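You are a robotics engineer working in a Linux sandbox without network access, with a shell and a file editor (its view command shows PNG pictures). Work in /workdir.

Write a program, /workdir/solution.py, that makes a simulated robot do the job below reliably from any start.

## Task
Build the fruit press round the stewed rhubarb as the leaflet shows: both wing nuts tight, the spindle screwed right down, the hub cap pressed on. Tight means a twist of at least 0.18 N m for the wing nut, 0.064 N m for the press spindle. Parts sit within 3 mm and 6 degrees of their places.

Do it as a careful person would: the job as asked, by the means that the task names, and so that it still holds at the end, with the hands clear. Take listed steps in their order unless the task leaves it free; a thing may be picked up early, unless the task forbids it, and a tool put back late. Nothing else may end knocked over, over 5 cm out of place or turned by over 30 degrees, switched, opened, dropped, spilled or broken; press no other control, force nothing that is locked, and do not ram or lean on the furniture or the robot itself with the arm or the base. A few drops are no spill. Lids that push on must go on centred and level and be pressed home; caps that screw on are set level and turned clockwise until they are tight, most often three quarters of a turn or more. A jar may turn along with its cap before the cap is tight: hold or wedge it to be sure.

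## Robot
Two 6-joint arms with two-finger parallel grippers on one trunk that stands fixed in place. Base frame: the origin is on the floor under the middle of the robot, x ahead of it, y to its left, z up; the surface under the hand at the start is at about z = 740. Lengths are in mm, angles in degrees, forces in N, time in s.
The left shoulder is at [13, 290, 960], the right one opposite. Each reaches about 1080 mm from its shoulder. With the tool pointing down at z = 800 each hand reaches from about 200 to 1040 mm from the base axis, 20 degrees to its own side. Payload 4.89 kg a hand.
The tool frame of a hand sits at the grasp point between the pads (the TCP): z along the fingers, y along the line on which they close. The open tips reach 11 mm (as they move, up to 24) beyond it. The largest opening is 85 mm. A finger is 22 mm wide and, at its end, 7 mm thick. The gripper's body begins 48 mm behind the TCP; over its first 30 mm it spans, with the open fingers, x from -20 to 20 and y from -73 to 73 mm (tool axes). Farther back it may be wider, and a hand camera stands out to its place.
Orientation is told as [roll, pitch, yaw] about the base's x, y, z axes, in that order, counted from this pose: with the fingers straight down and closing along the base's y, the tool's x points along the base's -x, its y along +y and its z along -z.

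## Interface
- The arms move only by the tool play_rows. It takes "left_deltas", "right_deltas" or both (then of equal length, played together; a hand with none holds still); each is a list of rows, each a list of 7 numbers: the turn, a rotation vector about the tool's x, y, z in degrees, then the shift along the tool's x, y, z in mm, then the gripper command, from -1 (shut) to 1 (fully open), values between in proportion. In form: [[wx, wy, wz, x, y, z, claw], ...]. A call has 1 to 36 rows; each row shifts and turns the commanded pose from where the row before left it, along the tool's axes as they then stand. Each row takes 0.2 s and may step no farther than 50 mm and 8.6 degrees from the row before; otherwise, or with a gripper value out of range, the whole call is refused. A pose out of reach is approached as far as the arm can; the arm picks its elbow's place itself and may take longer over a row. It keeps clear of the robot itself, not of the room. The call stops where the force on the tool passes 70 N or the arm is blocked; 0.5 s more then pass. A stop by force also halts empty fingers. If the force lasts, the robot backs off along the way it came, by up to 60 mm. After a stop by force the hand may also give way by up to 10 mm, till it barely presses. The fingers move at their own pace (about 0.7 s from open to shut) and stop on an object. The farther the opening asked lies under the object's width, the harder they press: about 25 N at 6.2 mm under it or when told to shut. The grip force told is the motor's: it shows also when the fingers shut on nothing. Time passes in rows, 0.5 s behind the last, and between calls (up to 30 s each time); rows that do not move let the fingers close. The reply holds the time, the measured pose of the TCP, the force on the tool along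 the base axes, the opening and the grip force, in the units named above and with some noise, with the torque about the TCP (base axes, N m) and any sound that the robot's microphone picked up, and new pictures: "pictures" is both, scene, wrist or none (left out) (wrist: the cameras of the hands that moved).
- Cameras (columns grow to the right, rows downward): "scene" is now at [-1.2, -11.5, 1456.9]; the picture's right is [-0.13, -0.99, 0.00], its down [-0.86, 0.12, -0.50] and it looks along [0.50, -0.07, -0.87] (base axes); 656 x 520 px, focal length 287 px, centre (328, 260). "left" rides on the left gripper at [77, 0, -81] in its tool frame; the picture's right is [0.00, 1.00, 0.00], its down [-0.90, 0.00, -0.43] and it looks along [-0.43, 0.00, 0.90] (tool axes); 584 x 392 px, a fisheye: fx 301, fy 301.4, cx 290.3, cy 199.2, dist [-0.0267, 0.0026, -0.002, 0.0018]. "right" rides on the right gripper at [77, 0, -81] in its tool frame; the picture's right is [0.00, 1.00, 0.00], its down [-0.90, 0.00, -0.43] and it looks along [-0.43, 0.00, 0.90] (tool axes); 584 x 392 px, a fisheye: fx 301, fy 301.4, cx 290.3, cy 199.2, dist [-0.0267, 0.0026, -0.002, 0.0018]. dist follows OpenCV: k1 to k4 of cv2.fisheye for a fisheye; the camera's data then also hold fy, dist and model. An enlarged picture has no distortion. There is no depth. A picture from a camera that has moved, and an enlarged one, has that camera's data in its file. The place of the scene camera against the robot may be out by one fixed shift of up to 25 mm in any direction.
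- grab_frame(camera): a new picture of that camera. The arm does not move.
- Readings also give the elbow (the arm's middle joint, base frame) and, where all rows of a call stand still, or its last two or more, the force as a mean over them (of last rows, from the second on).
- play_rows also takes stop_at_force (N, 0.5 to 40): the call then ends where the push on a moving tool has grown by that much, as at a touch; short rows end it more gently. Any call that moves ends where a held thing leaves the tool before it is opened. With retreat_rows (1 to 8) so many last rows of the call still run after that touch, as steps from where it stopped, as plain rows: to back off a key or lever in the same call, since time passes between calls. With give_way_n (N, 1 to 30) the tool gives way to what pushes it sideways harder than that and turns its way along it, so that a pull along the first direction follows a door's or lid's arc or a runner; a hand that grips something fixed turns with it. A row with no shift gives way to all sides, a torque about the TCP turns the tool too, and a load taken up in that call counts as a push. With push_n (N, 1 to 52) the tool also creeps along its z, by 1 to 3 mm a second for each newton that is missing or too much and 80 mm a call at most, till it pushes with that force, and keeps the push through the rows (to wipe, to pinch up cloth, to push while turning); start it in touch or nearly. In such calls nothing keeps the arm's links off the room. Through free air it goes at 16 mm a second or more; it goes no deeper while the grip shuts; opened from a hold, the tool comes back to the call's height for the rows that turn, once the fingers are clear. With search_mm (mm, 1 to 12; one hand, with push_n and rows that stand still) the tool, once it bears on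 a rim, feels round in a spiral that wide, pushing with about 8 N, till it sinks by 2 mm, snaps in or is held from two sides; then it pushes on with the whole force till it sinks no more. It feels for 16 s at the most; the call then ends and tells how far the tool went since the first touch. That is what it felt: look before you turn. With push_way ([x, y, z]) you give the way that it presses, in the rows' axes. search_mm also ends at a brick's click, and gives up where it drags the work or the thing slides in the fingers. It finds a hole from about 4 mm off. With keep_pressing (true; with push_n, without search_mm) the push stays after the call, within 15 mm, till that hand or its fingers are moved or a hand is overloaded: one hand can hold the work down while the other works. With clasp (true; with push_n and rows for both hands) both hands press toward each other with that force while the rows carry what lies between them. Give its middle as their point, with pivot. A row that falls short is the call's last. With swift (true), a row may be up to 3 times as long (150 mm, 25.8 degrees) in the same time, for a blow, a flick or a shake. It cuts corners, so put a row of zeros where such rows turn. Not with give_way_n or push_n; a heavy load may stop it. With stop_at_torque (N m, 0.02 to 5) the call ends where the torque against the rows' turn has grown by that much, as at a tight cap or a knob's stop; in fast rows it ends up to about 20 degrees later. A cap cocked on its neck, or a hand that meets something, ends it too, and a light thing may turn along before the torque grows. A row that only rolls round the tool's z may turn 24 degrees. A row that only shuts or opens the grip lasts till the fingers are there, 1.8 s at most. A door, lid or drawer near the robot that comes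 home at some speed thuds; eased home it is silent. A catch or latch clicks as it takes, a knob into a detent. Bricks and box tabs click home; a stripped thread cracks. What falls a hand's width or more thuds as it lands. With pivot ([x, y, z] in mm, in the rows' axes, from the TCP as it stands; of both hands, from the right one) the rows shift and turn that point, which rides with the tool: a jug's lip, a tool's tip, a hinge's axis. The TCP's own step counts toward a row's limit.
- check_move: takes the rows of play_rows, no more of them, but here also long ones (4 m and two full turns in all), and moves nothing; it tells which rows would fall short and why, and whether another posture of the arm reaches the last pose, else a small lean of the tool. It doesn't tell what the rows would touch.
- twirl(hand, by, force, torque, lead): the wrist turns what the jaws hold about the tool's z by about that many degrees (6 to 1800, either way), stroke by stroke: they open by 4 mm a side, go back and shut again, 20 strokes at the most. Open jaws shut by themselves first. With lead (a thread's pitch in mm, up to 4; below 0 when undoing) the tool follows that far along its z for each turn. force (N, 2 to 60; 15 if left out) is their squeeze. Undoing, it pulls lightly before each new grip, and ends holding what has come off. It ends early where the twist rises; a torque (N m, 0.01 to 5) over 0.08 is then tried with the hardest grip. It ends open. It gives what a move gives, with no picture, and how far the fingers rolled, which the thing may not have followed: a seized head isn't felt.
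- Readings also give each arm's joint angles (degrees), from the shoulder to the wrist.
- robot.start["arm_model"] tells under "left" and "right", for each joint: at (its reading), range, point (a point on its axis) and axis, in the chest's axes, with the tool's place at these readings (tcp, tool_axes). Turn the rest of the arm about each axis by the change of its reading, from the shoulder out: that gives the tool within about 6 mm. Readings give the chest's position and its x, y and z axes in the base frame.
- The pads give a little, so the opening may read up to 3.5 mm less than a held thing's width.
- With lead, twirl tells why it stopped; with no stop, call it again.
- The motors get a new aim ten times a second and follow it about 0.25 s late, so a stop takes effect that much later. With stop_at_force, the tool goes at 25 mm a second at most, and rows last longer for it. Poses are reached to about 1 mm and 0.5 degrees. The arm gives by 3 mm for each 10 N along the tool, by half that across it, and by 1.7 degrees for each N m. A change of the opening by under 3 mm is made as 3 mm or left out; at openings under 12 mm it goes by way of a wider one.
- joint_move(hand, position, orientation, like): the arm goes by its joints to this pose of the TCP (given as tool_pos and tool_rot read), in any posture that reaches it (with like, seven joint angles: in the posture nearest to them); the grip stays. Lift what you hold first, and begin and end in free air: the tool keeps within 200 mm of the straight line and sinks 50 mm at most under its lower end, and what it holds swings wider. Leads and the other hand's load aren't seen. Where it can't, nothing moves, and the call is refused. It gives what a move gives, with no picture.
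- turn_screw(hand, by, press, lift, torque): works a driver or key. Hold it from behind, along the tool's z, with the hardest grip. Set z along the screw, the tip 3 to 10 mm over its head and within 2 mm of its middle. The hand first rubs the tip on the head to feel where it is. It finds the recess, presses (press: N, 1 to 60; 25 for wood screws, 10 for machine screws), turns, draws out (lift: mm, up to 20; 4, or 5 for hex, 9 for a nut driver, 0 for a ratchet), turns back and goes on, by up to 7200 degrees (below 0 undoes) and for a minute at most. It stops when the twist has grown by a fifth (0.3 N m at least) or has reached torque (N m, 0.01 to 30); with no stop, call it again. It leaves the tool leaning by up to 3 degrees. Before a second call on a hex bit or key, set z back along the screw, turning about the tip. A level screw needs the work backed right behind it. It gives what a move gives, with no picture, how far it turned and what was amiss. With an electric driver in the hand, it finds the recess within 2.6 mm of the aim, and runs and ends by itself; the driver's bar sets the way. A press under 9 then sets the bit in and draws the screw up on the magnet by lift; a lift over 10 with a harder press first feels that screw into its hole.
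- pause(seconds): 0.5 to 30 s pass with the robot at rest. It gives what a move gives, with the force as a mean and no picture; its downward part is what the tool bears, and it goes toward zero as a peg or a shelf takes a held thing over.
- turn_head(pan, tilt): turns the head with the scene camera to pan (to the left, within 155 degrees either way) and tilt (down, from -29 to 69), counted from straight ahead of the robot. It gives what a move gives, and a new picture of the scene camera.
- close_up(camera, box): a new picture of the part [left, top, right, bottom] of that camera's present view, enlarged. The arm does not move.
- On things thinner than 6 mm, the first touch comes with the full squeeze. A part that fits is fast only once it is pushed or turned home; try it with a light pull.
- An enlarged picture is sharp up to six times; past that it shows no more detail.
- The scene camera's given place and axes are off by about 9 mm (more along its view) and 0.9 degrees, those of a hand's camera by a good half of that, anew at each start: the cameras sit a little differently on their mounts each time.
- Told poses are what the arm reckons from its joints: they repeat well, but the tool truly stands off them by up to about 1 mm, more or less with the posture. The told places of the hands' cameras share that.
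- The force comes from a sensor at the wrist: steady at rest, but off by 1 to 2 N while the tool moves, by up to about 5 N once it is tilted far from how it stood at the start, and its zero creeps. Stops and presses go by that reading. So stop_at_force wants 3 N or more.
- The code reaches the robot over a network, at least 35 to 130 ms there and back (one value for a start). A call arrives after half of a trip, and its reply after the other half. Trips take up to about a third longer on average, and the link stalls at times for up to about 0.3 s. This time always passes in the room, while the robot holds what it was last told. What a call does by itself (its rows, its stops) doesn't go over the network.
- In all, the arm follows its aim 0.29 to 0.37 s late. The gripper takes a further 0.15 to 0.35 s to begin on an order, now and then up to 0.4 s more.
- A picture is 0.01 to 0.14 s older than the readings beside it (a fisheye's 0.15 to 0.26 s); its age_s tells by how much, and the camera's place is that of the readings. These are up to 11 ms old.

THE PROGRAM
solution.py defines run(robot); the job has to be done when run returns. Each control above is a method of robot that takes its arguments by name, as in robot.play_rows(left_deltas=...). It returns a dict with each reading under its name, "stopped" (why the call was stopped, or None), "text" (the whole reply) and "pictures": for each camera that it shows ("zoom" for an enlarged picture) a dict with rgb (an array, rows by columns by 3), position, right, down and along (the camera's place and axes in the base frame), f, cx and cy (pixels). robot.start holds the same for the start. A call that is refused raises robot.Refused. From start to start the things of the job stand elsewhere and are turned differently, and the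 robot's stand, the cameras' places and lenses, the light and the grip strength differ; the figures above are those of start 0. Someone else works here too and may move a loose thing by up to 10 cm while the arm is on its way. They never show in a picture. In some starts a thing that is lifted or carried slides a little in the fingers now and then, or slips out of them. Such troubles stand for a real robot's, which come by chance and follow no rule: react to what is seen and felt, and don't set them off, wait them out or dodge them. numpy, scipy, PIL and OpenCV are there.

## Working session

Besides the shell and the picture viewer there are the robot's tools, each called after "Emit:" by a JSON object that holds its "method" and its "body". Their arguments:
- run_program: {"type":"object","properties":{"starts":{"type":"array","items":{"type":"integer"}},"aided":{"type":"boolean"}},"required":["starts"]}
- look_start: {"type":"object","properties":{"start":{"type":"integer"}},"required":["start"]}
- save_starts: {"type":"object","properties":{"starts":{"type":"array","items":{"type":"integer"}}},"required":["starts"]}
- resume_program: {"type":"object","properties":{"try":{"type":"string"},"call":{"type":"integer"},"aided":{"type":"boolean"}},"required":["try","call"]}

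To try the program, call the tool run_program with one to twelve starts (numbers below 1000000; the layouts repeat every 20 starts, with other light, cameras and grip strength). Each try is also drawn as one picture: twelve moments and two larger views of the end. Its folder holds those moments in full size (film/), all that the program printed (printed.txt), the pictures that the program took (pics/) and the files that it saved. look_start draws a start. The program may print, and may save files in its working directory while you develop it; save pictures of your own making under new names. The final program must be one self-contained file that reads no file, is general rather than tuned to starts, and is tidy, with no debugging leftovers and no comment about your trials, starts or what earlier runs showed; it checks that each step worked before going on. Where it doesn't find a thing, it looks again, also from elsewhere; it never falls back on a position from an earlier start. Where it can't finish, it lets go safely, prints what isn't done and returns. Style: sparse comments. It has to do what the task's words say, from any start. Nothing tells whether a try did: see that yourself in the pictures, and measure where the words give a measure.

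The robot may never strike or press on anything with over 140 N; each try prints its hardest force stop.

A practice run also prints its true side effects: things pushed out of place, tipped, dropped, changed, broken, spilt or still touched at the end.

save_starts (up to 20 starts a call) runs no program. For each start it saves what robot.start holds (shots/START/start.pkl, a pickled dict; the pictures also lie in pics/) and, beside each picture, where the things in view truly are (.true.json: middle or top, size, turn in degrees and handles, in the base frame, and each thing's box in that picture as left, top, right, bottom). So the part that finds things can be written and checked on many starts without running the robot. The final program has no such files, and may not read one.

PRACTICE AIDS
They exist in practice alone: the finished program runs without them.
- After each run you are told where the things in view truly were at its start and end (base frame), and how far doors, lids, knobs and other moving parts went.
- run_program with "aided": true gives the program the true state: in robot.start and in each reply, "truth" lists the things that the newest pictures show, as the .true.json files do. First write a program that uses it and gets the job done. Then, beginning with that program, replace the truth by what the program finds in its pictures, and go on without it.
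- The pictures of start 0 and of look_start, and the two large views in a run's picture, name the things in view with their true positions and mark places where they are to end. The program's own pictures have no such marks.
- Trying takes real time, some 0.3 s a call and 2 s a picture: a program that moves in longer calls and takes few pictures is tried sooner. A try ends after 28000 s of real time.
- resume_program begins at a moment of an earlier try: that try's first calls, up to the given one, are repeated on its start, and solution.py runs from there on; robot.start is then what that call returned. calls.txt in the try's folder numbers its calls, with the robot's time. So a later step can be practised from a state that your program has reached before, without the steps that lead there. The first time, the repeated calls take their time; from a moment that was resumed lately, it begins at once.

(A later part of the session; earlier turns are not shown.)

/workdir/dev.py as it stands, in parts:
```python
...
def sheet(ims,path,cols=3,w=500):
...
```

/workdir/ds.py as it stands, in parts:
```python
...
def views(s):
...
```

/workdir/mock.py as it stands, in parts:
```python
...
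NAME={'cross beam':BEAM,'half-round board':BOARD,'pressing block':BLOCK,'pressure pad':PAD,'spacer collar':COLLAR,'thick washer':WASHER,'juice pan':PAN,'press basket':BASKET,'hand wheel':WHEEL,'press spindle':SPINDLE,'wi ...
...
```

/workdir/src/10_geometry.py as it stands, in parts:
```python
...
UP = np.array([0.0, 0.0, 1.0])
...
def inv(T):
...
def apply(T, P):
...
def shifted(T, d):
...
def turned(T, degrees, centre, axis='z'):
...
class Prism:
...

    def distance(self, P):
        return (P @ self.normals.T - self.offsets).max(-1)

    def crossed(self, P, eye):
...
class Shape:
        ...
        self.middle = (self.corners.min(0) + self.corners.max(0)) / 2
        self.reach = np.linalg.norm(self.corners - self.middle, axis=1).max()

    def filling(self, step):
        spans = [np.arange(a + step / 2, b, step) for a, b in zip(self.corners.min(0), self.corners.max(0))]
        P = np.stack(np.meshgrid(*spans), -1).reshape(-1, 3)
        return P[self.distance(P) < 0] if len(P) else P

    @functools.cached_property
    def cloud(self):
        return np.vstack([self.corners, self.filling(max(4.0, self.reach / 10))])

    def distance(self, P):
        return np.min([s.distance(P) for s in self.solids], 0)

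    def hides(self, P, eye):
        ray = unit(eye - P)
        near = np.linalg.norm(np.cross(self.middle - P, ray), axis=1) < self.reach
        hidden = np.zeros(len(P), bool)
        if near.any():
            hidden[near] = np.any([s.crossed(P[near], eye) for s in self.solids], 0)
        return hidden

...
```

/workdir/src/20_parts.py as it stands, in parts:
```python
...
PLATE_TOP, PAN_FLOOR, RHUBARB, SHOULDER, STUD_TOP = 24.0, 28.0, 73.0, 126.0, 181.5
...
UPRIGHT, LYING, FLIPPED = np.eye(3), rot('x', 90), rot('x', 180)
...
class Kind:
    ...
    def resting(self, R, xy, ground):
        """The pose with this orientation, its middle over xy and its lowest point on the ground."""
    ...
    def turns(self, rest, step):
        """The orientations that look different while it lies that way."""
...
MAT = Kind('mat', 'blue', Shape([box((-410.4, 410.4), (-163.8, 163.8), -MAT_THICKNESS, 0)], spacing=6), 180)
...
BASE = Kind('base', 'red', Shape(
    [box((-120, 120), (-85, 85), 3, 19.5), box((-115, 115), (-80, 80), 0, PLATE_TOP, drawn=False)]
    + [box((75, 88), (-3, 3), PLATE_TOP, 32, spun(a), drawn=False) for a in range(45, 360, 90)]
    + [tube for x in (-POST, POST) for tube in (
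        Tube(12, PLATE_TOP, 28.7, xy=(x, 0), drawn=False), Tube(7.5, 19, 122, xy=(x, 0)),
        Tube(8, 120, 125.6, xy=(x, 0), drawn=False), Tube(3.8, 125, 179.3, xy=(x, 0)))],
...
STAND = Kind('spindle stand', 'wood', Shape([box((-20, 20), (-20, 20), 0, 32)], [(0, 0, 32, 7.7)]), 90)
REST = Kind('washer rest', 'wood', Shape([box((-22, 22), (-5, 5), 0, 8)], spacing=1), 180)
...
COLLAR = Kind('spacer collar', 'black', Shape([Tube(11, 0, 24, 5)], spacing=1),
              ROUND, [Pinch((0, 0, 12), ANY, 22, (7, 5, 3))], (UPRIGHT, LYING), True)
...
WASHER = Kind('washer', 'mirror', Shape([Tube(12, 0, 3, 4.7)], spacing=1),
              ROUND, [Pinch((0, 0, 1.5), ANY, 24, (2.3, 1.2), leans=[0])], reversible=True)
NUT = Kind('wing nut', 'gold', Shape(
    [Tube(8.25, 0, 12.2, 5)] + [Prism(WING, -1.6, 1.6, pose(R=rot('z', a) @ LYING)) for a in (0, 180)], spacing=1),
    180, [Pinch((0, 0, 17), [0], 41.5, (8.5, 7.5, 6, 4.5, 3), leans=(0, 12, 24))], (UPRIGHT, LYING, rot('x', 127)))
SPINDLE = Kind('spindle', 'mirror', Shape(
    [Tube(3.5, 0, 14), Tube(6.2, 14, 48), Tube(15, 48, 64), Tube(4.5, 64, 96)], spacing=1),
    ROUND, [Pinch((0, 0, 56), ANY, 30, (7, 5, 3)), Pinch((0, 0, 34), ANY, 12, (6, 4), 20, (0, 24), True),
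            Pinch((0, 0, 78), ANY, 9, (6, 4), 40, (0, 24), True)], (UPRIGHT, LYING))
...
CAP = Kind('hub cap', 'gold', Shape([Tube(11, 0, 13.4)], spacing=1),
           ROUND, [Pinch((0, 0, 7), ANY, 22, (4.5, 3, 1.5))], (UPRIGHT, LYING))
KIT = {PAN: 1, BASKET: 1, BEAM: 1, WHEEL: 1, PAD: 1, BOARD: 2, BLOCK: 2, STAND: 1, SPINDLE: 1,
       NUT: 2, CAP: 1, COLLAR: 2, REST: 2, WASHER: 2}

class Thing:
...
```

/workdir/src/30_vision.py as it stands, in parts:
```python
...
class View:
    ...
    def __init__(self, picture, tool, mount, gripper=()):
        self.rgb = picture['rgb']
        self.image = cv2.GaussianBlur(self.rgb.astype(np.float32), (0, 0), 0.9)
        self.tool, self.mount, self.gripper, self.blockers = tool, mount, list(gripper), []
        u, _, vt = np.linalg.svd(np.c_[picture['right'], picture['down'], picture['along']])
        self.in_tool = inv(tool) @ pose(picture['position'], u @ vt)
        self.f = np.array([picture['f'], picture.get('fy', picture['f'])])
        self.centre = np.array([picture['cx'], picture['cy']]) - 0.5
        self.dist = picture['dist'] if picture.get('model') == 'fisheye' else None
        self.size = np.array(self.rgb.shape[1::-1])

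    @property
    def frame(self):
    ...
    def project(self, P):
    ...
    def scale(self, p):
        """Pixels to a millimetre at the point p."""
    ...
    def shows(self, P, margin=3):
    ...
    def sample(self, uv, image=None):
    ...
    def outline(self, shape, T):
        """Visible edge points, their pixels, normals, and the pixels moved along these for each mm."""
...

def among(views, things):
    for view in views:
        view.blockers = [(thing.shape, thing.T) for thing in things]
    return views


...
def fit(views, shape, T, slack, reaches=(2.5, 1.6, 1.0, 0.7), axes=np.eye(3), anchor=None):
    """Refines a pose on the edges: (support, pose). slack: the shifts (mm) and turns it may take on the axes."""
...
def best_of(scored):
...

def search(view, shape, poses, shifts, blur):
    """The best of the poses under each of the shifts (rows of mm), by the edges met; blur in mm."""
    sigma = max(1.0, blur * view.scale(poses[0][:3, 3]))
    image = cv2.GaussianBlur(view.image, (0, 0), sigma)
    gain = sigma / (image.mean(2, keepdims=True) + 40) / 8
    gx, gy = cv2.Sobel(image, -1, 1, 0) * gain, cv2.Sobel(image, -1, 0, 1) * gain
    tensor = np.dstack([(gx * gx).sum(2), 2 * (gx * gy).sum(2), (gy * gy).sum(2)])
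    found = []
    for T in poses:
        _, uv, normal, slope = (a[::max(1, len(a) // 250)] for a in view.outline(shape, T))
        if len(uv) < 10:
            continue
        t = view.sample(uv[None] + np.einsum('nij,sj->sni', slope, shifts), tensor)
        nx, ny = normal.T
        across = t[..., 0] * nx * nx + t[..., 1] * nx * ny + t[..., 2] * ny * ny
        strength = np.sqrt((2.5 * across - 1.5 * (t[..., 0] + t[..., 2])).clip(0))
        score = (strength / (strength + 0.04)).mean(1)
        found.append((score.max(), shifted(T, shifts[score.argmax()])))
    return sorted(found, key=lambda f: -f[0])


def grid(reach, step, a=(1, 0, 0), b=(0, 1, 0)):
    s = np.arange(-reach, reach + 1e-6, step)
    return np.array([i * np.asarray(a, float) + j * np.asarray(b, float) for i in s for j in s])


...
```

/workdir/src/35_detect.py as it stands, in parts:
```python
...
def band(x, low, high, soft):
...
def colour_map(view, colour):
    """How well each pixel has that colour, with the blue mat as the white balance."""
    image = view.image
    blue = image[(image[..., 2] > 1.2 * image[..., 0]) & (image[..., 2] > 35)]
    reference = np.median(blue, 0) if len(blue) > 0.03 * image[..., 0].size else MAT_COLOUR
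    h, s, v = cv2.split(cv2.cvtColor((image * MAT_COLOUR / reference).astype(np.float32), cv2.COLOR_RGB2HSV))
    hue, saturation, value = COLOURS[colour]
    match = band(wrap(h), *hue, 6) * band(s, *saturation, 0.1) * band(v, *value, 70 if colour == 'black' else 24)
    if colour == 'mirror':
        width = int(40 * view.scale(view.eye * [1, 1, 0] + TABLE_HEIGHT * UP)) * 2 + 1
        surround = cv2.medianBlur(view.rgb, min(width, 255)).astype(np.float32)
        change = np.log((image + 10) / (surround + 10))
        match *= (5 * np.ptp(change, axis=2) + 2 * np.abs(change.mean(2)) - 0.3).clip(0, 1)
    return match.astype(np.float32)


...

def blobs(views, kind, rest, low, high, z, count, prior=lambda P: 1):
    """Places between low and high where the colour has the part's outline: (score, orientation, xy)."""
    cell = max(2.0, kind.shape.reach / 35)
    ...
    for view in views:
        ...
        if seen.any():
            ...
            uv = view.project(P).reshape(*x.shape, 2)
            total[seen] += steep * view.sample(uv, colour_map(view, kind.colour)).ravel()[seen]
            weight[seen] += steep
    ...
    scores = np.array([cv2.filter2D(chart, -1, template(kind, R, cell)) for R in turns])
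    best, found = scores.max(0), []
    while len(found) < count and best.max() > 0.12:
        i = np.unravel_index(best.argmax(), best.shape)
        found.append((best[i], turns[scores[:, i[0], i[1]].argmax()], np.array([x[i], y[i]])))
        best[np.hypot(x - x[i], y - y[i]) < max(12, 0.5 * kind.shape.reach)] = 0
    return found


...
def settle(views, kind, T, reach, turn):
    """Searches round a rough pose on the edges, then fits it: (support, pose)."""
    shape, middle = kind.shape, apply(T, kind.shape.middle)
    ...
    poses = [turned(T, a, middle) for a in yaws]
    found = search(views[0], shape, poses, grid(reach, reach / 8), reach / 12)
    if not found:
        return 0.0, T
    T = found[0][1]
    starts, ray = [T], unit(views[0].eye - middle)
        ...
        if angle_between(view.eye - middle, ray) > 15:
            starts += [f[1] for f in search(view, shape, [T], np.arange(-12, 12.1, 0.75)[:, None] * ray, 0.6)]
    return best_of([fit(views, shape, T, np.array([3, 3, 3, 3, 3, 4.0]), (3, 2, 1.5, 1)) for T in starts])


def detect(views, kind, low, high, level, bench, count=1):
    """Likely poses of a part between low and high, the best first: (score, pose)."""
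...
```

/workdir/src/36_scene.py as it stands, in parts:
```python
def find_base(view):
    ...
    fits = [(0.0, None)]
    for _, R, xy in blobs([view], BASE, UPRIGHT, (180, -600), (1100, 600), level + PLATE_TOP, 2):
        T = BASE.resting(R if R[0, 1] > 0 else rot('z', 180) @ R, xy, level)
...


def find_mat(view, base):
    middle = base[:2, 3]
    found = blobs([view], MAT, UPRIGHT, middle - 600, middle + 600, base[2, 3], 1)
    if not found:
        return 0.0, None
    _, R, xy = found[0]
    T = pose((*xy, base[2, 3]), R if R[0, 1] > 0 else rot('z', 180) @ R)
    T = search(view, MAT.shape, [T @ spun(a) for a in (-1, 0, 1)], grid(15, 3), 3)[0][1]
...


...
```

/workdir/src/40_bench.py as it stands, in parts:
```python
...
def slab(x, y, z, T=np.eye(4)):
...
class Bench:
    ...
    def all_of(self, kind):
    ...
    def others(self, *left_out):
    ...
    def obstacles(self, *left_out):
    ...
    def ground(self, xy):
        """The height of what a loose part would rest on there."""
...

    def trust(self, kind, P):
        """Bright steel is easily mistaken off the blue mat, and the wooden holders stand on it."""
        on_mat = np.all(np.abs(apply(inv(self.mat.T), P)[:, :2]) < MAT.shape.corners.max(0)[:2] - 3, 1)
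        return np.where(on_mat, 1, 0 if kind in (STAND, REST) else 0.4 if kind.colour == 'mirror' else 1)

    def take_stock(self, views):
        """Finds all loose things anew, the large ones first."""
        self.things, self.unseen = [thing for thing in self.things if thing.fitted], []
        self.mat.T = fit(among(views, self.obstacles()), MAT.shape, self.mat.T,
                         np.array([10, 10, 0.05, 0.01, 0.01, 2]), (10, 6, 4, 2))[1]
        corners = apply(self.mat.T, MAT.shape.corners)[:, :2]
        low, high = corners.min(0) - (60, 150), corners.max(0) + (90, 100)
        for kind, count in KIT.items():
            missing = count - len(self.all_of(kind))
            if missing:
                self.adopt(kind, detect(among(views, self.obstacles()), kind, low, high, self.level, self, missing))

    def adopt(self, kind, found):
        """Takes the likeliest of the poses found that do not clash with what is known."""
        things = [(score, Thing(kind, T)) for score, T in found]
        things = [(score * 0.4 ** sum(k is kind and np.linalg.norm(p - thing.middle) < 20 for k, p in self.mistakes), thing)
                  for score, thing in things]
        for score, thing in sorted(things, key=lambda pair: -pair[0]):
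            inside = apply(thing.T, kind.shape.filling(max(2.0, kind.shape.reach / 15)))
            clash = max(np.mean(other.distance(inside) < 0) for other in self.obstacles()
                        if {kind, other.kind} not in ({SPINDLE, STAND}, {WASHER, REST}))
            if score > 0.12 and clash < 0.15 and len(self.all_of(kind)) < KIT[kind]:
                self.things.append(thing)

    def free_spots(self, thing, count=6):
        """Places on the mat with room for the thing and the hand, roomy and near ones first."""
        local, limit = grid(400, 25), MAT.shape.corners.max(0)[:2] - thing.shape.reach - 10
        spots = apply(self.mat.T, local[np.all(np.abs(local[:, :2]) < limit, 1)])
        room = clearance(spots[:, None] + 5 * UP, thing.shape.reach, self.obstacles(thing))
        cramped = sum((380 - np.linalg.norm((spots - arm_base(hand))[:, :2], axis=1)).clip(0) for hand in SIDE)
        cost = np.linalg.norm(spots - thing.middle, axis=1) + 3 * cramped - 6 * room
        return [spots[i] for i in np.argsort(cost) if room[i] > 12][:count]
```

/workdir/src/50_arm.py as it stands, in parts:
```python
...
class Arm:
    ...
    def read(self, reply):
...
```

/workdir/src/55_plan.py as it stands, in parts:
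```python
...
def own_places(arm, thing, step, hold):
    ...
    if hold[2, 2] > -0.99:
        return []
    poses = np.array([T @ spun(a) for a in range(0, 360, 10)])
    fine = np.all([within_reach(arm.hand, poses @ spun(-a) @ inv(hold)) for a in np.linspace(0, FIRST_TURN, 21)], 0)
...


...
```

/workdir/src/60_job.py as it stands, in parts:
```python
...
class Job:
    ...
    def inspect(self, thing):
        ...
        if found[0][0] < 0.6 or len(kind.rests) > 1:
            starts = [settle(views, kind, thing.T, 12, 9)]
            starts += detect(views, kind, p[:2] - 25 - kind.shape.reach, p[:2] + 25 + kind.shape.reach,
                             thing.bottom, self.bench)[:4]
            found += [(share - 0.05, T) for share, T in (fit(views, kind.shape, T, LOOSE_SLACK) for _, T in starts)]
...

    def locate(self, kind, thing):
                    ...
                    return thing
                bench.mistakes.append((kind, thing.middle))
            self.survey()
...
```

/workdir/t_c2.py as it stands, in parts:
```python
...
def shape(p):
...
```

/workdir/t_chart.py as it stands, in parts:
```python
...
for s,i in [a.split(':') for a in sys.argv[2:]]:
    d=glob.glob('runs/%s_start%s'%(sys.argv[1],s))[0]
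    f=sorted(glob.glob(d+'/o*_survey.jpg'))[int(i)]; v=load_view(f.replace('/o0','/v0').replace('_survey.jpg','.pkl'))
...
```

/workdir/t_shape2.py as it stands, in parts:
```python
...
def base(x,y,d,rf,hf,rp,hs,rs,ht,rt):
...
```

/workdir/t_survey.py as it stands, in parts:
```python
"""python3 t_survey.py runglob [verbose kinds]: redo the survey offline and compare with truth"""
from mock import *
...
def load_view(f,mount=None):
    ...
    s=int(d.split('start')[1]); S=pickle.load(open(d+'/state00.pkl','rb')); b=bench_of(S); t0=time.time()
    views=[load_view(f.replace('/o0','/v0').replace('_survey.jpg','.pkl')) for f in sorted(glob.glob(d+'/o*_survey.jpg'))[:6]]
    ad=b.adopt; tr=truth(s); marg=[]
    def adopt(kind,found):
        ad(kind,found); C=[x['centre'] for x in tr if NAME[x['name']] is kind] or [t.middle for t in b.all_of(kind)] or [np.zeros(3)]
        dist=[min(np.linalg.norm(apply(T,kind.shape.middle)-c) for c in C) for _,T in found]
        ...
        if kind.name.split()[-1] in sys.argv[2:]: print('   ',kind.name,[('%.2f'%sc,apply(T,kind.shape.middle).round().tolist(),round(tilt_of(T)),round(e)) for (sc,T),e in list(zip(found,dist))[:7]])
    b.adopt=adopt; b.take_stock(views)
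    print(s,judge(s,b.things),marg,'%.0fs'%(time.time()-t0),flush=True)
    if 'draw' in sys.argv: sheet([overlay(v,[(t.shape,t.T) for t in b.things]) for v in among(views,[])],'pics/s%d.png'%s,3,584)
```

View /workdir/pics/a.png

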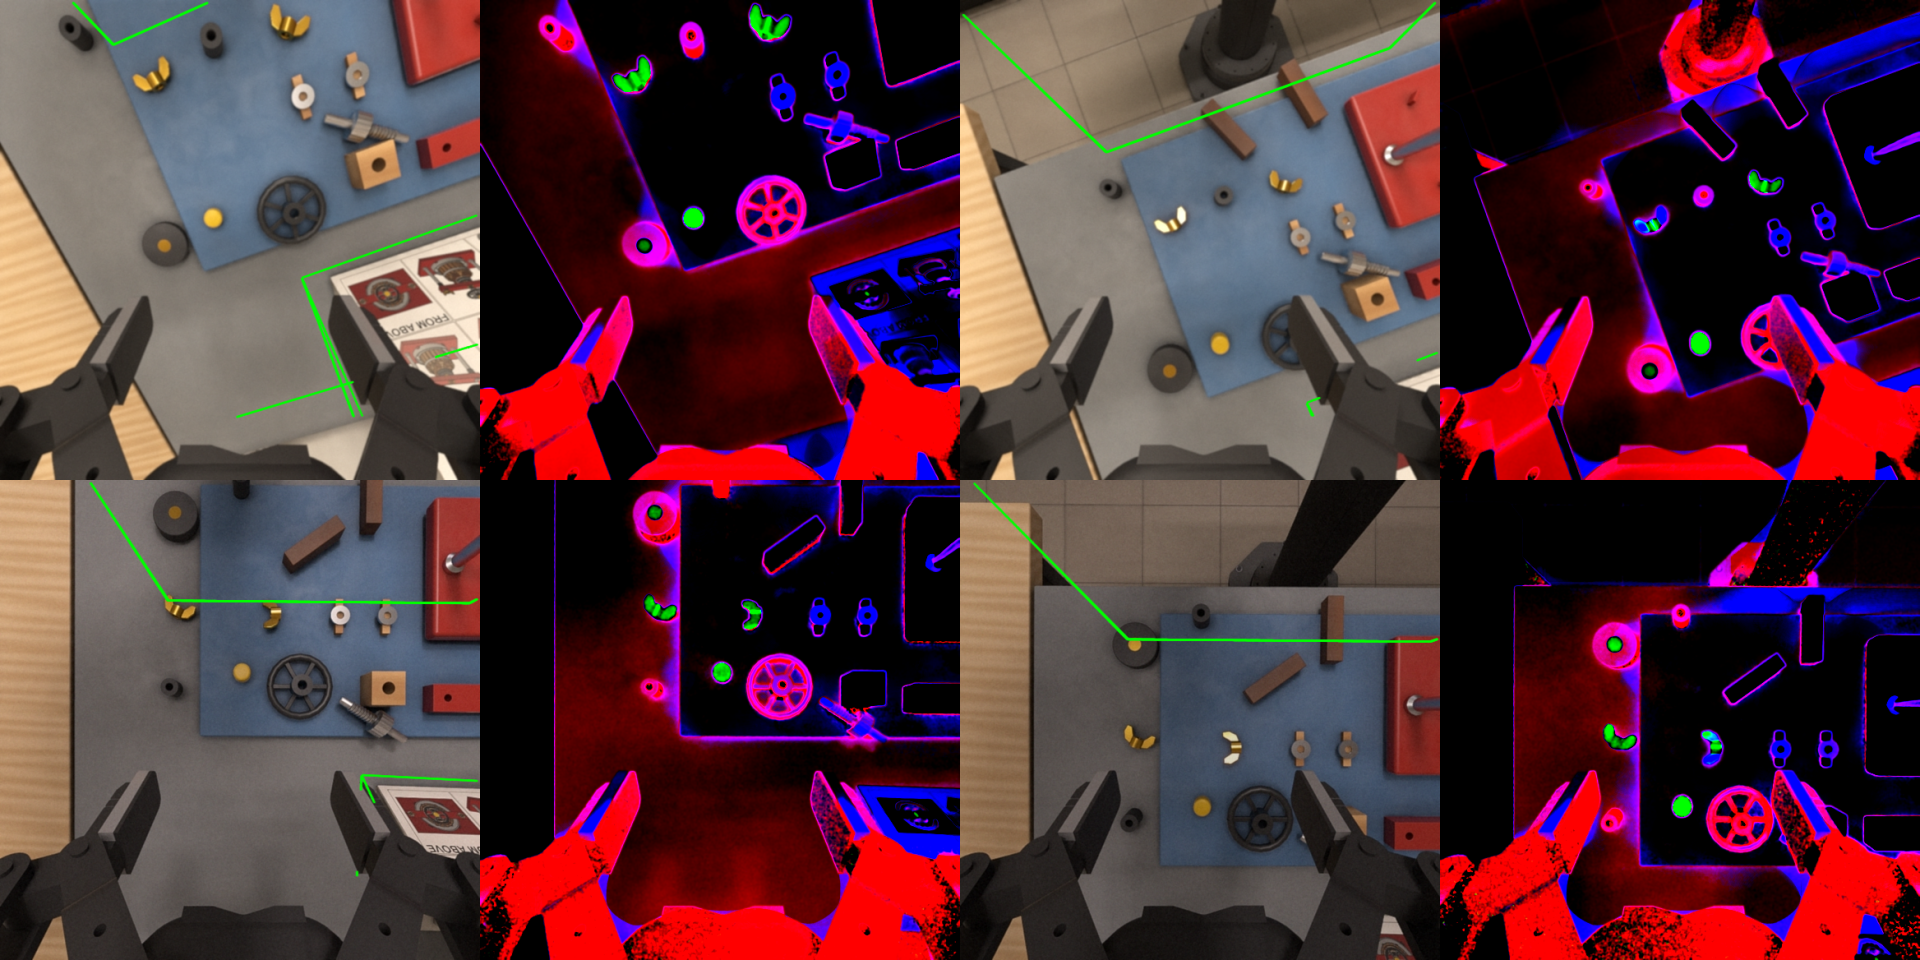

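```bash
cd /workdir && export OMP_NUM_THREADS=1 && python3 - <<'E'
p='src/35_detect.py'; s=open(p).read()
a=s.index("def detect("); s=s[:a].rstrip()+"\n"
s=s.replace('''def blobs(views, kind, rest, low, high, z, count, prior=lambda P: 1):
    """Places between low and high where the colour has the part's outline: (score, orientation, xy)."""''','''def blobs(views, kind, rest, low, high, z, prior=lambda P: 1):
    """Places between low and high where the colour has the part's outline, best first: (score, orientation, xy)."""''')
s=s.replace('''    best, found = scores.max(0), []
    while len(found) < count and best.max() > 0.12:
        i = np.unravel_index(best.argmax(), best.shape)
        found.append((best[i], turns[scores[:, i[0], i[1]].argmax()], np.array([x[i], y[i]])))
        best[np.hypot(x - x[i], y - y[i]) < max(12, 0.5 * kind.shape.reach)] = 0
    return found
''','''    best = scores.max(0)
    while best.max() > 0.12:
        i = np.unravel_index(best.argmax(), best.shape)
        yield best[i], turns[scores[:, i[0], i[1]].argmax()], np.array([x[i], y[i]])
        best[np.hypot(x - x[i], y - y[i]) < max(12, 0.5 * kind.shape.reach)] = 0
''')
open(p,'w').write(s)
p='src/36_scene.py'; s=open(p).read()
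s=s.replace("blobs([view], BASE, UPRIGHT, (180, -600), (1100, 600), level + PLATE_TOP, 2):","itertools.islice(blobs([view], BASE, UPRIGHT, (180, -600), (1100, 600), level + PLATE_TOP), 2):")
s=s.replace('''    found = blobs([view], MAT, UPRIGHT, middle - 600, middle + 600, base[2, 3], 1)
    if not found:
        return 0.0, None
    _, R, xy = found[0]
''','''    _, R, xy = next(blobs([view], MAT, UPRIGHT, middle - 600, middle + 600, base[2, 3]), (0, UPRIGHT, middle))
''')
open(p,'w').write(s)
p='src/40_bench.py'; s=open(p).read()
a=s.index("    def trust("); b=s.index("    def free_spots(")
s=s[:a]+'''    def trust(self, kind, P):
        """Bright steel is easily mistaken off the blue mat, and the wooden holders stand on it."""
        on_mat = np.all(np.abs(apply(inv(self.mat.T), P)[:, :2]) < MAT.shape.corners.max(0)[:2] - 3, 1)
        return np.where(on_mat, 1, 0 if kind in (STAND, REST) else 0.4 if kind.colour == 'mirror' else 1)

    def clashes(self, kind, T, former=None):
        """Whether the foot of such a part at T would lie inside something else."""
        P = apply(T, kind.shape.inside)
        foot = P[P[:, 2] < P[:, 2].min() + 8]
        return any(np.mean(other.distance(foot) < 1) > 0.2 for other in self.obstacles(former)
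                   if {kind, other.kind} not in ({SPINDLE, STAND}, {WASHER, REST}))

    def detect(self, views, kind, low, high, count=1, former=None):
        """Likely poses of a part between low and high, the best first: (score, pose)."""
        found, level = [], former.bottom if former else self.level
        for rest in kind.rests:
            height = apply(kind.resting(rest, np.zeros(2), 0), kind.shape.cloud)[:, 2].max()
            spots = blobs(views, kind, rest, low, high, level + max(12, 0.7 * height), lambda P: self.trust(kind, P))
            laid = ((match, kind.resting(R, xy, self.ground(xy))) for match, R, xy in spots)
            for match, T in itertools.islice((x for x in laid if not self.clashes(kind, x[1], former)), count + 3):
                ends = [0] if abs(T[2, 2]) > 0.9 or kind.reversible else [0, 180]
                for start in [turned(T, a, apply(T, kind.shape.cloud.mean(0))) for a in ends]:
                    share, T = settle(views, kind, start, 12, 9)
                    doubts = sum(k is kind and np.linalg.norm(p - T[:3, 3]) < 20 for k, p in self.mistakes)
                    found.append((share * np.sqrt(match) * 0.4 ** doubts, T))
        return sorted(found, key=lambda f: -f[0])

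    def take_stock(self, views):
        """Finds all loose things anew, the large ones first."""
        self.things, self.unseen = [thing for thing in self.things if thing.fitted], []
        self.mat.T = fit(among(views, self.obstacles()), MAT.shape, self.mat.T,
                         np.array([10, 10, 0.05, 0.01, 0.01, 2]), (10, 6, 4, 2))[1]
        corners = apply(self.mat.T, MAT.shape.corners)[:, :2]
        low, high = corners.min(0) - (60, 150), corners.max(0) + (90, 100)
        for kind, count in KIT.items():
            missing = count - len(self.all_of(kind))
            for score, T in self.detect(among(views, self.obstacles()), kind, low, high, missing) if missing else []:
                if score > 0.12 and len(self.all_of(kind)) < count and not self.clashes(kind, T):
                    self.things.append(Thing(kind, T))

'''+s[b:]
open(p,'w').write(s)
p='src/10_geometry.py'; s=open(p).read()
s=s.replace('''    def distance(self, P):
        return np.min([s.distance(P) for s in self.solids], 0)
''','''    @functools.cached_property
    def inside(self):
        return self.filling(max(1.5, self.reach / 25))

    def distance(self, P):
        return np.min([s.distance(P) for s in self.solids], 0)
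''')
open(p,'w').write(s)
p='src/60_job.py'; s=open(p).read()
s=s.replace('''            starts += detect(views, kind, p[:2] - 25 - kind.shape.reach, p[:2] + 25 + kind.shape.reach,
                             thing.bottom, self.bench)[:4]''','''            span = 25 + kind.shape.reach
            starts += self.bench.detect(views, kind, p[:2] - span, p[:2] + span, former=thing)[:4]''')
s=s.replace("bench.mistakes.append((kind, thing.middle))","bench.mistakes.append((kind, thing.T[:3, 3]))")
open(p,'w').write(s)
p='t_survey.py'; s=open(p).read()
s=s.replace("ad=b.adopt;","ad=b.detect;").replace("def adopt(kind,found):\n        ad(kind,found); C=[x['centre'] for x in tr if NAME[x['name']] is kind] or [t.middle for t in b.all_of(kind)] or [np.zeros(3)]","def adopt(views,kind,*a):\n        found=ad(views,kind,*a); C=[x['centre'] for x in tr if NAME[x['name']] is kind] or ([np.add(x['centre'],(0,0,-5)) for x in tr if 'washer' in x['name']] if kind is REST else [apply(found[0][1],kind.shape.middle)])")
s=s.replace("    b.adopt=adopt;","        return found\n    b.detect=adopt;")
open(p,'w').write(s)
E
(python3 t_survey.py '015_start4[0-4]' > /tmp/a.txt &  python3 t_survey.py '015_start4[5-9]' > /tmp/b.txt; wait); cat /tmp/a.txt /tmp/b.txt
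```

```text
40 [] ['beam 0.71/0.46', 'spindle 0.38/0.29', 'nut 0.32/0.24', 'collar 0.65/0.44', 'rest 0.00/0.14'] 43s
41 [] ['beam 0.58/0.41', 'nut 0.41/0.30'] 41s
42 [] ['rest 0.33/0.30'] 42s
43 ['spindle off 18 at [ 740. -251.  764.]', 'spacer collar off 340 at [ 875. -609.  751.]'] ['beam 0.62/0.46', 'collar 0.46/0.51'] 40s
44 ['spacer collar off 16 at [ 303. -491.  763.]'] ['beam 0.57/0.38', 'collar 0.26/0.30'] 41s
45 ['spacer collar off 16 at [ 579. -451.  746.]'] ['collar 0.51/0.45', 'rest 0.28/0.00'] 43s
46 ['spacer collar off 73 at [ 326. -267.  752.]'] ['beam 0.69/0.47', 'collar 0.00/0.27'] 42s
47 ['spacer collar off 12 at [ 212. -136.  753.]'] ['spindle 0.32/0.24', 'collar 0.00/0.18'] 42s
48 ['wing nut off 9 at [ 486. -283.  752.]', 'spacer collar off 582 at [660. 317. 750.]'] ['stand 0.24/0.00', 'nut 0.00/0.21', 'collar 0.36/0.38'] 43s
49 [] [] 41s
```

```bash
cd /workdir && export OMP_NUM_THREADS=1 && python3 - <<'E'
p='src/35_detect.py'; s=open(p).read()
s=s.replace('then fits it: (support, pose)."""','then fits it: pairs (support, pose)."""').replace("        return 0.0, T\n    T = found[0][1]","        return []\n    T = found[0][1]")
s=s.replace("return best_of([fit(views, shape, T, np.array([3, 3, 3, 3, 3, 4.0]), (3, 2, 1.5, 1)) for T in starts])","return [fit(views, shape, T, np.array([3, 3, 3, 3, 3, 4.0]), (3, 2, 1.5, 1)) for T in starts]")
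open(p,'w').write(s)
p='src/40_bench.py'; s=open(p).read()
s=s.replace('''                    share, T = settle(views, kind, start, 12, 9)
                    doubts = sum(k is kind and np.linalg.norm(p - T[:3, 3]) < 20 for k, p in self.mistakes)
                    found.append((share * np.sqrt(match) * 0.4 ** doubts, T))
''','''                    found += [(share * np.sqrt(match) * self.credit(kind, T, former), T)
                              for share, T in settle(views, kind, start, 12, 9)]
''')
s=s.replace("    def detect(",'''    def credit(self, kind, T, former):
        """Low for a pose that floats or is sunk in, or where a near look has found nothing."""
        P = apply(T, kind.shape.cloud)
        sunk = -min(slab.distance(P).min() for slab in self.floor)
        afloat = min(other.distance(P).min() for other in self.floor + self.others(former))
        doubts = sum(k is kind and np.linalg.norm(p - T[:3, 3]) < 20 for k, p in self.mistakes)
        return 0.4 ** doubts / (1 + (max(sunk, afloat, 0) / 7) ** 2)

    def detect(''')
s=s.replace("slab.distance(P).min() for slab in self.floor","top.distance(P).min() for top in self.floor")
s=s.replace("corners.min(0) - (60, 150), corners.max(0) + (90, 100)","corners.min(0) - (60, 130), corners.max(0) + (90, 100)")
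open(p,'w').write(s)
p='src/60_job.py'; s=open(p).read()
s=s.replace("starts = [settle(views, kind, thing.T, 12, 9)]","starts = settle(views, kind, thing.T, 12, 9)")
open(p,'w').write(s)
E
(python3 t_survey.py '015_start4[345]' collar > /tmp/a.txt &  python3 t_survey.py '015_start4[678]' collar draw > /tmp/b.txt; wait); cat /tmp/a.txt /tmp/b.txt
```

```text
    spacer collar [('0.61', [615.0, -363.0, 760.0], 1, 1), ('0.61', [615.0, -363.0, 760.0], 1, 1), ('0.45', [555.0, -494.0, 752.0], 3, 1), ('0.45', [477.0, -613.0, 751.0], 90, 143), ('0.31', [616.0, -363.0, 759.0], 90, 2), ('0.25', [484.0, -603.0, 750.0], 1, 131), ('0.23', [475.0, -140.0, 753.0], 89, 262)]
43 ['spindle off 18 at [ 740. -251.  764.]'] ['beam 0.60/0.43', 'collar 0.45/0.45'] 40s
    spacer collar [('0.58', [354.0, -419.0, 762.0], 1, 2), ('0.58', [354.0, -419.0, 762.0], 1, 2), ('0.36', [356.0, -420.0, 760.0], 88, 3), ('0.33', [302.0, -491.0, 759.0], 8, 13), ('0.27', [303.0, -491.0, 763.0], 94, 16), ('0.27', [303.0, -491.0, 763.0], 94, 16), ('0.25', [356.0, -420.0, 763.0], 88, 4)]
44 ['spacer collar off 13 at [ 302. -491.  759.]'] ['beam 0.56/0.36', 'collar 0.18/0.21'] 42s
    spacer collar [('0.47', [405.0, -496.0, 750.0], 93, 2), ('0.47', [405.0, -496.0, 750.0], 93, 2), ('0.46', [577.0, -448.0, 760.0], 3, 3), ('0.46', [577.0, -449.0, 759.0], 3, 3), ('0.45', [604.0, 207.0, 773.0], 1, 657), ('0.37', [604.0, 207.0, 760.0], 0, 657), ('0.33', [581.0, -449.0, 759.0], 84, 6)]
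45 [] ['beam 0.65/0.42', 'collar 0.46/0.45', 'rest 0.21/0.16'] 41s
    spacer collar [('0.67', [380.0, -314.0, 758.0], 2, 4), ('0.33', [379.0, -315.0, 758.0], 90, 3), ('0.33', [382.0, -317.0, 756.0], 88, 6), ('0.30', [381.0, -317.0, 755.0], 88, 7), ('0.27', [326.0, -267.0, 752.0], 89, 73), ('0.24', [325.0, -52.0, 751.0], 90, 270), ('0.23', [326.0, -52.0, 752.0], 90, 270)]
46 ['spacer collar off 73 at [ 326. -267.  752.]'] ['beam 0.67/0.46', 'collar 0.00/0.27'] 42s
    spacer collar [('0.63', [358.0, -345.0, 761.0], 0, 2), ('0.63', [358.0, -345.0, 761.0], 0, 2), ('0.35', [212.0, -136.0, 753.0], 84, 12), ('0.33', [212.0, -136.0, 753.0], 84, 12), ('0.30', [212.0, -136.0, 753.0], 84, 12), ('0.29', [359.0, -344.0, 760.0], 92, 3), ('0.26', [212.0, -134.0, 751.0], 6, 12)]
47 ['spacer collar off 12 at [ 212. -136.  753.]'] ['spindle 0.28/0.24', 'collar 0.00/0.24'] 42s
    spacer collar [('0.52', [354.0, -178.0, 761.0], 2, 1), ('0.52', [354.0, -178.0, 761.0], 2, 1), ('0.35', [327.0, -448.0, 753.0], 93, 7), ('0.34', [354.0, -177.0, 759.0], 82, 3), ('0.32', [326.0, -447.0, 752.0], 3, 6), ('0.32', [438.0, -427.0, 757.0], 91, 120), ('0.31', [354.0, -177.0, 758.0], 83, 4)]
48 ['wing nut off 81 at [ 606. -385.  756.]'] ['beam 0.61/0.38', 'stand 0.24/0.00', 'nut 0.00/0.18', 'collar 0.35/0.32'] 40s
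```

```bash
cd /workdir && export OMP_NUM_THREADS=1 && cat > t_crop.py <<'E'
from t_survey import *
ims=[]
for a in sys.argv[2:]:
    s,x,y,z=a.split(','); p=np.array([x,y,z],float)
    d=glob.glob('runs/%s_start%s'%(sys.argv[1],s))[0]
    for f in sorted(glob.glob(d+'/o*_survey.jpg'))[:6]:
        v=load_view(f.replace('/o0','/v0').replace('_survey.jpg','.pkl'))
        if v.shows(p[None],10)[0]:
            u=v.project(p); im=cv2.getRectSubPix(v.rgb[...,::-1].copy(),(100,100),tuple(map(float,u))); im=cv2.resize(im,(240,240),interpolation=cv2.INTER_CUBIC); cv2.circle(im,(120,120),2,(0,255,0),-1); cv2.putText(im,s,(3,14),0,.5,(0,255,255)); ims.append(im)
sheet(ims,'pics/a.png',6,240)
E
python3 t_crop.py 015 44,293,-493,750 46,637,-404,752 47,201,-138,750 48,320,-447,750 48,486,-290,757; grep -i collar runs/015_start47/printed.txt | head
```

```text
(no output)
```

View /workdir/pics/a.png

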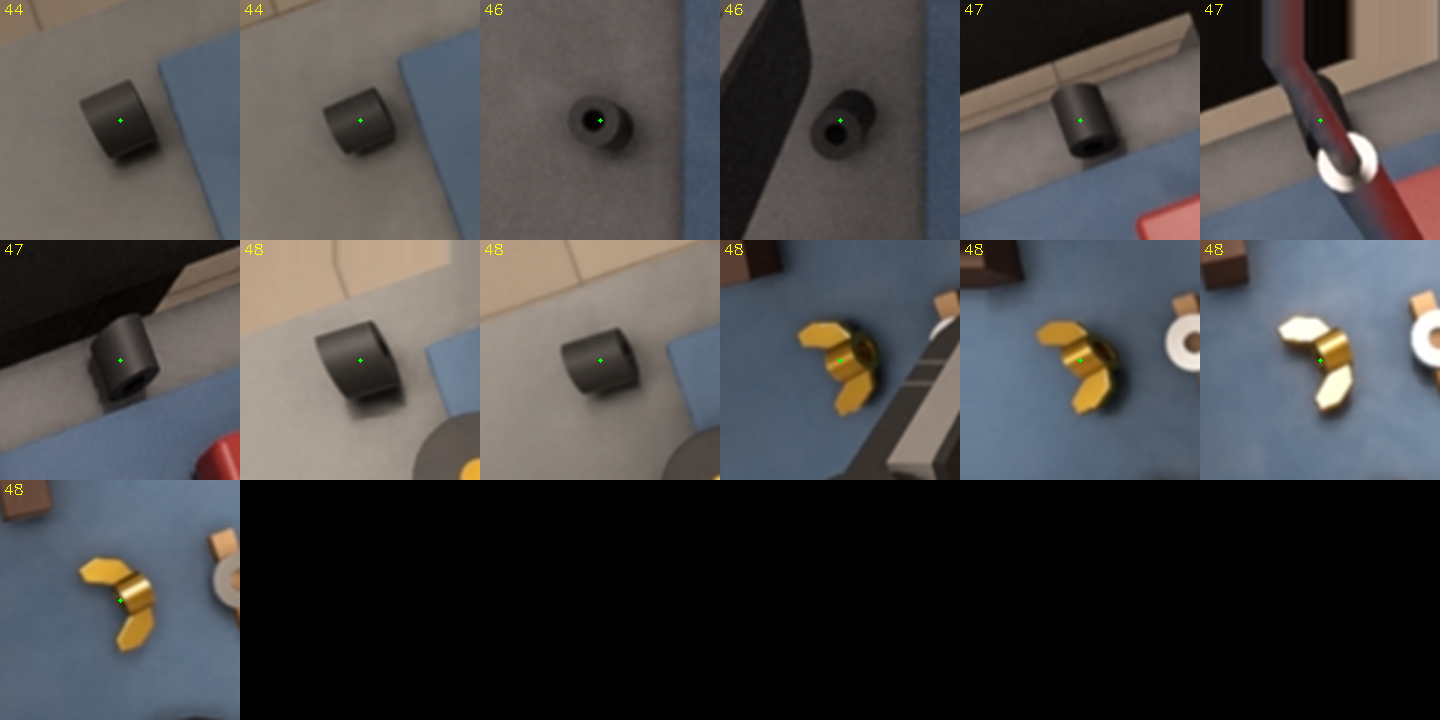

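```bash
cd /workdir && export OMP_NUM_THREADS=1 && python3 - <<'E'
p='src/30_vision.py'; s=open(p).read()
a=s.index("def search("); b=s.index("def grid(")
s=s[:a]+'''def search(views, shape, poses, shifts, blur):
    """Each of the poses under the best of the shifts (rows of mm), by the edges met: (score, pose), best first."""
    found = []
    for T in poses:
        met = np.hstack([view.edges_met(shape, T, shifts, blur) for view in views])
        if met.shape[1] >= 10:
            score = met.mean(1)
            found.append((score.max(), shifted(T, shifts[score.argmax()])))
    return sorted(found, key=lambda f: -f[0])


'''+s[b:]
s=s.replace('''

def among(''','''
    def edges_met(self, shape, T, shifts, blur):
        """For each shift and outline point, how strong an edge runs there (0 to 1); blur in mm."""
        sigma = max(1.0, round(2 * blur * self.scale(T[:3, 3])) / 2)
        if sigma not in self.charts:
            image = cv2.GaussianBlur(self.image, (0, 0), sigma)
            gain = sigma / (image.mean(2, keepdims=True) + 40) / 8
            gx, gy = cv2.Sobel(image, -1, 1, 0) * gain, cv2.Sobel(image, -1, 0, 1) * gain
            self.charts[sigma] = np.dstack([(gx * gx).sum(2), 2 * (gx * gy).sum(2), (gy * gy).sum(2)])
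        _, uv, normal, slope = (a[::len(a) // 200 + 1] for a in self.outline(shape, T))
        if len(uv) == 0:
            return np.zeros((len(shifts), 0))
        t = self.sample(uv + (slope @ shifts.T).transpose(2, 0, 1), self.charts[sigma])
        nx, ny = normal.T.astype(np.float32)
        across = t[..., 0] * nx * nx + t[..., 1] * nx * ny + t[..., 2] * ny * ny
        strength = np.sqrt((2.5 * across - 1.5 * (t[..., 0] + t[..., 2])).clip(0))
        return strength / (strength + 0.04)


def among(''')
s=s.replace("        self.size = np.array(self.rgb.shape[1::-1])\n","        self.size = np.array(self.rgb.shape[1::-1])\n        self.charts = {}\n")
open(p,'w').write(s)
p='src/35_detect.py'; s=open(p).read()
a=s.index("    found = search(views[0], shape, poses")
s=s[:a]+'''    starts = search(views, shape, poses, grid(reach, reach / 8), reach / 12)[:1]
    if starts and len(views) > 1:
        layers = np.vstack([grid(reach, reach / 8) + rise * UP for rise in (-9, -4.5, 4.5, 9)])
        starts += search(views, shape, [starts[0][1]], layers, reach / 12)
    return [fit(views, shape, T, np.array([3, 3, 3, 3, 3, 4.0]), (3, 2, 1.5, 1))
            for score, T in starts if score > 0.9 * starts[0][0]]
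'''
s=s.replace("            total[seen] += steep * view.sample(uv, colour_map(view, kind.colour)).ravel()[seen]","            if kind.colour not in view.charts:\n                view.charts[kind.colour] = colour_map(view, kind.colour)\n            total[seen] += steep * view.sample(uv, view.charts[kind.colour]).ravel()[seen]")
open(p,'w').write(s)
import re
for p in ('src/36_scene.py','src/60_job.py'):
    s=open(p).read(); s=s.replace("search(view, ","search([view], ").replace("search(views[0], ","search(views, "); open(p,'w').write(s)
p='src/40_bench.py'; s=open(p).read()
s=s.replace("count + 3):","\n                                             count + (6 if kind is COLLAR else 3)):").replace("former)), \n","former)),\n")
open(p,'w').write(s)
E
grep -n "search(" src/*.py | grep -v debug; (python3 t_survey.py '015_start4[0-4]' > /tmp/a.txt &  python3 t_survey.py '015_start4[5-9]' > /tmp/b.txt; wait); cat /tmp/a.txt /tmp/b.txt
```

```text
src/30_vision.py:164:def search(views, shape, poses, shifts, blur):
src/35_detect.py:82:    starts = search(views, shape, poses, grid(reach, reach / 8), reach / 12)[:1]
src/35_detect.py:85:        starts += search(views, shape, [starts[0][1]], layers, reach / 12)
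src/36_scene.py:12:                 for _, T in search([view], BASE.shape, poses, grid(24, 2), 2)[:3]]
src/36_scene.py:20:    T = search([view], MAT.shape, [T @ spun(a) for a in (-1, 0, 1)], grid(15, 3), 3)[0][1]
src/36_scene.py:28:                    for _, T in search([view], LEAFLET.shape, poses, grid(24, 3), 3)[:5]])
src/60_job.py:81:                T = search(views, BASE.shape, [T @ spun(a) for a in range(-4, 5, 2)], grid(42, 3), 3)[0][1]
src/60_job.py:243:        for _, T in search(views, thing.shape, swung, np.arange(-6, 20.0)[:, None] * -UP, 0.7)[:2]:
40 [] ['beam 0.70/0.46', 'nut 0.25/0.26', 'collar 0.48/0.33', 'rest 0.35/0.28'] 40s
41 [] ['beam 0.56/0.39', 'spindle 0.37/0.24', 'nut 0.41/0.27', 'rest 0.31/0.21', 'washer 0.73/0.47'] 39s
42 [] ['beam 0.59/0.38', 'wheel 0.29/0.06', 'nut 0.40/0.26', 'collar 0.48/0.44', 'rest 0.26/0.30'] 40s
43 [] ['beam 0.61/0.47', 'spindle 0.39/0.29', 'collar 0.45/0.45'] 37s
44 ['spacer collar off 14 at [ 302. -492.  760.]'] ['beam 0.57/0.36', 'collar 0.18/0.33'] 40s
45 [] ['beam 0.57/0.42', 'collar 0.47/0.35', 'rest 0.22/0.12'] 40s
46 [] ['beam 0.67/0.46'] 38s
47 [] ['beam 0.50/0.33', 'spindle 0.39/0.28', 'collar 0.31/0.43'] 39s
48 ['wing nut off 15 at [ 500. -286.  756.]', 'spacer collar off 691 at [648. 446. 750.]'] ['beam 0.61/0.38', 'nut 0.00/0.18', 'collar 0.31/0.39', 'washer 0.71/0.51'] 40s
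49 [] ['nut 0.31/0.22', 'collar 0.53/0.44'] 40s
```

```bash
cd /workdir && export OMP_NUM_THREADS=1 && python3 - <<'E'
p='src/35_detect.py'; s=open(p).read()
s=s.replace("    if colour == 'mirror':\n","    if colour == 'gold':\n        match = np.maximum(match, band(image[..., 1], 232, 999, 20))\n    if colour == 'mirror':\n")
open(p,'w').write(s)
p='src/20_parts.py'; s=open(p).read()
s=s.replace("       NUT: 2, CAP: 1, COLLAR: 2, REST: 2, WASHER: 2}","       REST: 2, WASHER: 2, NUT: 2, CAP: 1, COLLAR: 2}")
open(p,'w').write(s)
p='t_survey.py'; s=open(p).read()
s=s.replace("    if 'draw' in","    S['things']=[(t.kind.name,t.T,t.fitted) for t in b.things]; S['mat']=b.mat.T; os.makedirs('states',exist_ok=True); pickle.dump(S,open('states/%d.pkl'%(s%20),'wb'))\n    if 'draw' in")
open(p,'w').write(s)
E
(python3 t_survey.py '015_start4[0-4]' > /tmp/a.txt &  python3 t_survey.py '015_start4[5-9]' > /tmp/b.txt; wait); cat /tmp/a.txt /tmp/b.txt; python3 build.py stop=10
```

```text
40 [] ['beam 0.70/0.46', 'rest 0.00/0.28', 'washer 0.51/0.48', 'nut 0.27/0.26', 'collar 0.48/0.33'] 41s
41 [] ['beam 0.56/0.39', 'spindle 0.37/0.24', 'rest 0.31/0.26', 'washer 0.73/0.53', 'nut 0.41/0.27'] 38s
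42 [] ['beam 0.59/0.38', 'wheel 0.29/0.06', 'rest 0.00/0.30', 'nut 0.36/0.26', 'collar 0.48/0.44'] 41s
43 [] ['beam 0.61/0.47', 'spindle 0.39/0.29', 'rest 0.34/0.22', 'collar 0.45/0.45'] 37s
44 ['spacer collar off 14 at [ 302. -492.  760.]'] ['beam 0.57/0.36', 'collar 0.18/0.33'] 39s
45 ['wing nut off 13 at [ 466. -442.  753.]', 'wing nut off 12 at [ 483. -440.  768.]'] ['beam 0.57/0.42', 'rest 0.00/0.26', 'washer 0.47/0.40', 'nut 0.00/0.20', 'collar 0.47/0.35'] 41s
46 [] ['beam 0.67/0.46', 'washer 0.68/0.48'] 38s
47 [] ['beam 0.50/0.33', 'spindle 0.39/0.28', 'rest 0.31/0.22', 'washer 0.78/0.51', 'collar 0.31/0.43'] 39s
48 ['spacer collar off 691 at [648. 446. 750.]'] ['beam 0.61/0.38', 'rest 0.31/0.24', 'collar 0.31/0.39'] 40s
49 [] ['nut 0.32/0.22', 'collar 0.53/0.44'] 38s
1833 lines
```

```bash
cd /workdir && export OMP_NUM_THREADS=1 && python3 - <<'E'
p='src/20_parts.py'; s=open(p).read()
s=s.replace("       REST: 2, WASHER: 2, NUT: 2, CAP: 1, COLLAR: 2}","       WASHER: 2, NUT: 2, CAP: 1, COLLAR: 2, REST: 2}")
open(p,'w').write(s)
p='src/40_bench.py'; s=open(p).read()
s=s.replace("        doubts = sum(k is kind","        afloat -= REST.shape.corners[:, 2].max() if kind is WASHER else 0\n        doubts = sum(k is kind")
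open(p,'w').write(s)
E
(python3 t_survey.py '015_start4[0-4]' > /tmp/a.txt &  python3 t_survey.py '015_start4[5-9]' > /tmp/b.txt; wait); cat /tmp/a.txt /tmp/b.txt; python3 build.py stop=10
```

```text
40 [] ['beam 0.70/0.46', 'washer 0.68/0.48', 'nut 0.25/0.26', 'collar 0.48/0.33', 'rest 0.44/0.28'] 40s
41 [] ['beam 0.56/0.39', 'spindle 0.37/0.24', 'washer 0.74/0.54', 'nut 0.41/0.27'] 39s
42 [] ['beam 0.59/0.38', 'wheel 0.29/0.06', 'nut 0.40/0.26', 'collar 0.48/0.44', 'rest 0.32/0.30'] 41s
43 [] ['beam 0.61/0.47', 'spindle 0.39/0.29', 'collar 0.45/0.45'] 37s
44 ['spacer collar off 14 at [ 302. -492.  760.]'] ['beam 0.57/0.36', 'collar 0.18/0.33', 'rest 0.37/0.23'] 39s
45 [] ['beam 0.57/0.42', 'collar 0.47/0.35', 'rest 0.27/0.21'] 40s
46 [] ['beam 0.67/0.46', 'washer 0.67/0.48'] 38s
47 [] ['beam 0.50/0.33', 'spindle 0.39/0.28', 'washer 0.78/0.52', 'collar 0.31/0.43'] 40s
48 ['spacer collar off 691 at [648. 446. 750.]'] ['beam 0.61/0.38', 'collar 0.31/0.39'] 40s
49 [] ['washer 0.74/0.53', 'nut 0.32/0.22', 'collar 0.53/0.44'] 38s
1834 lines
```

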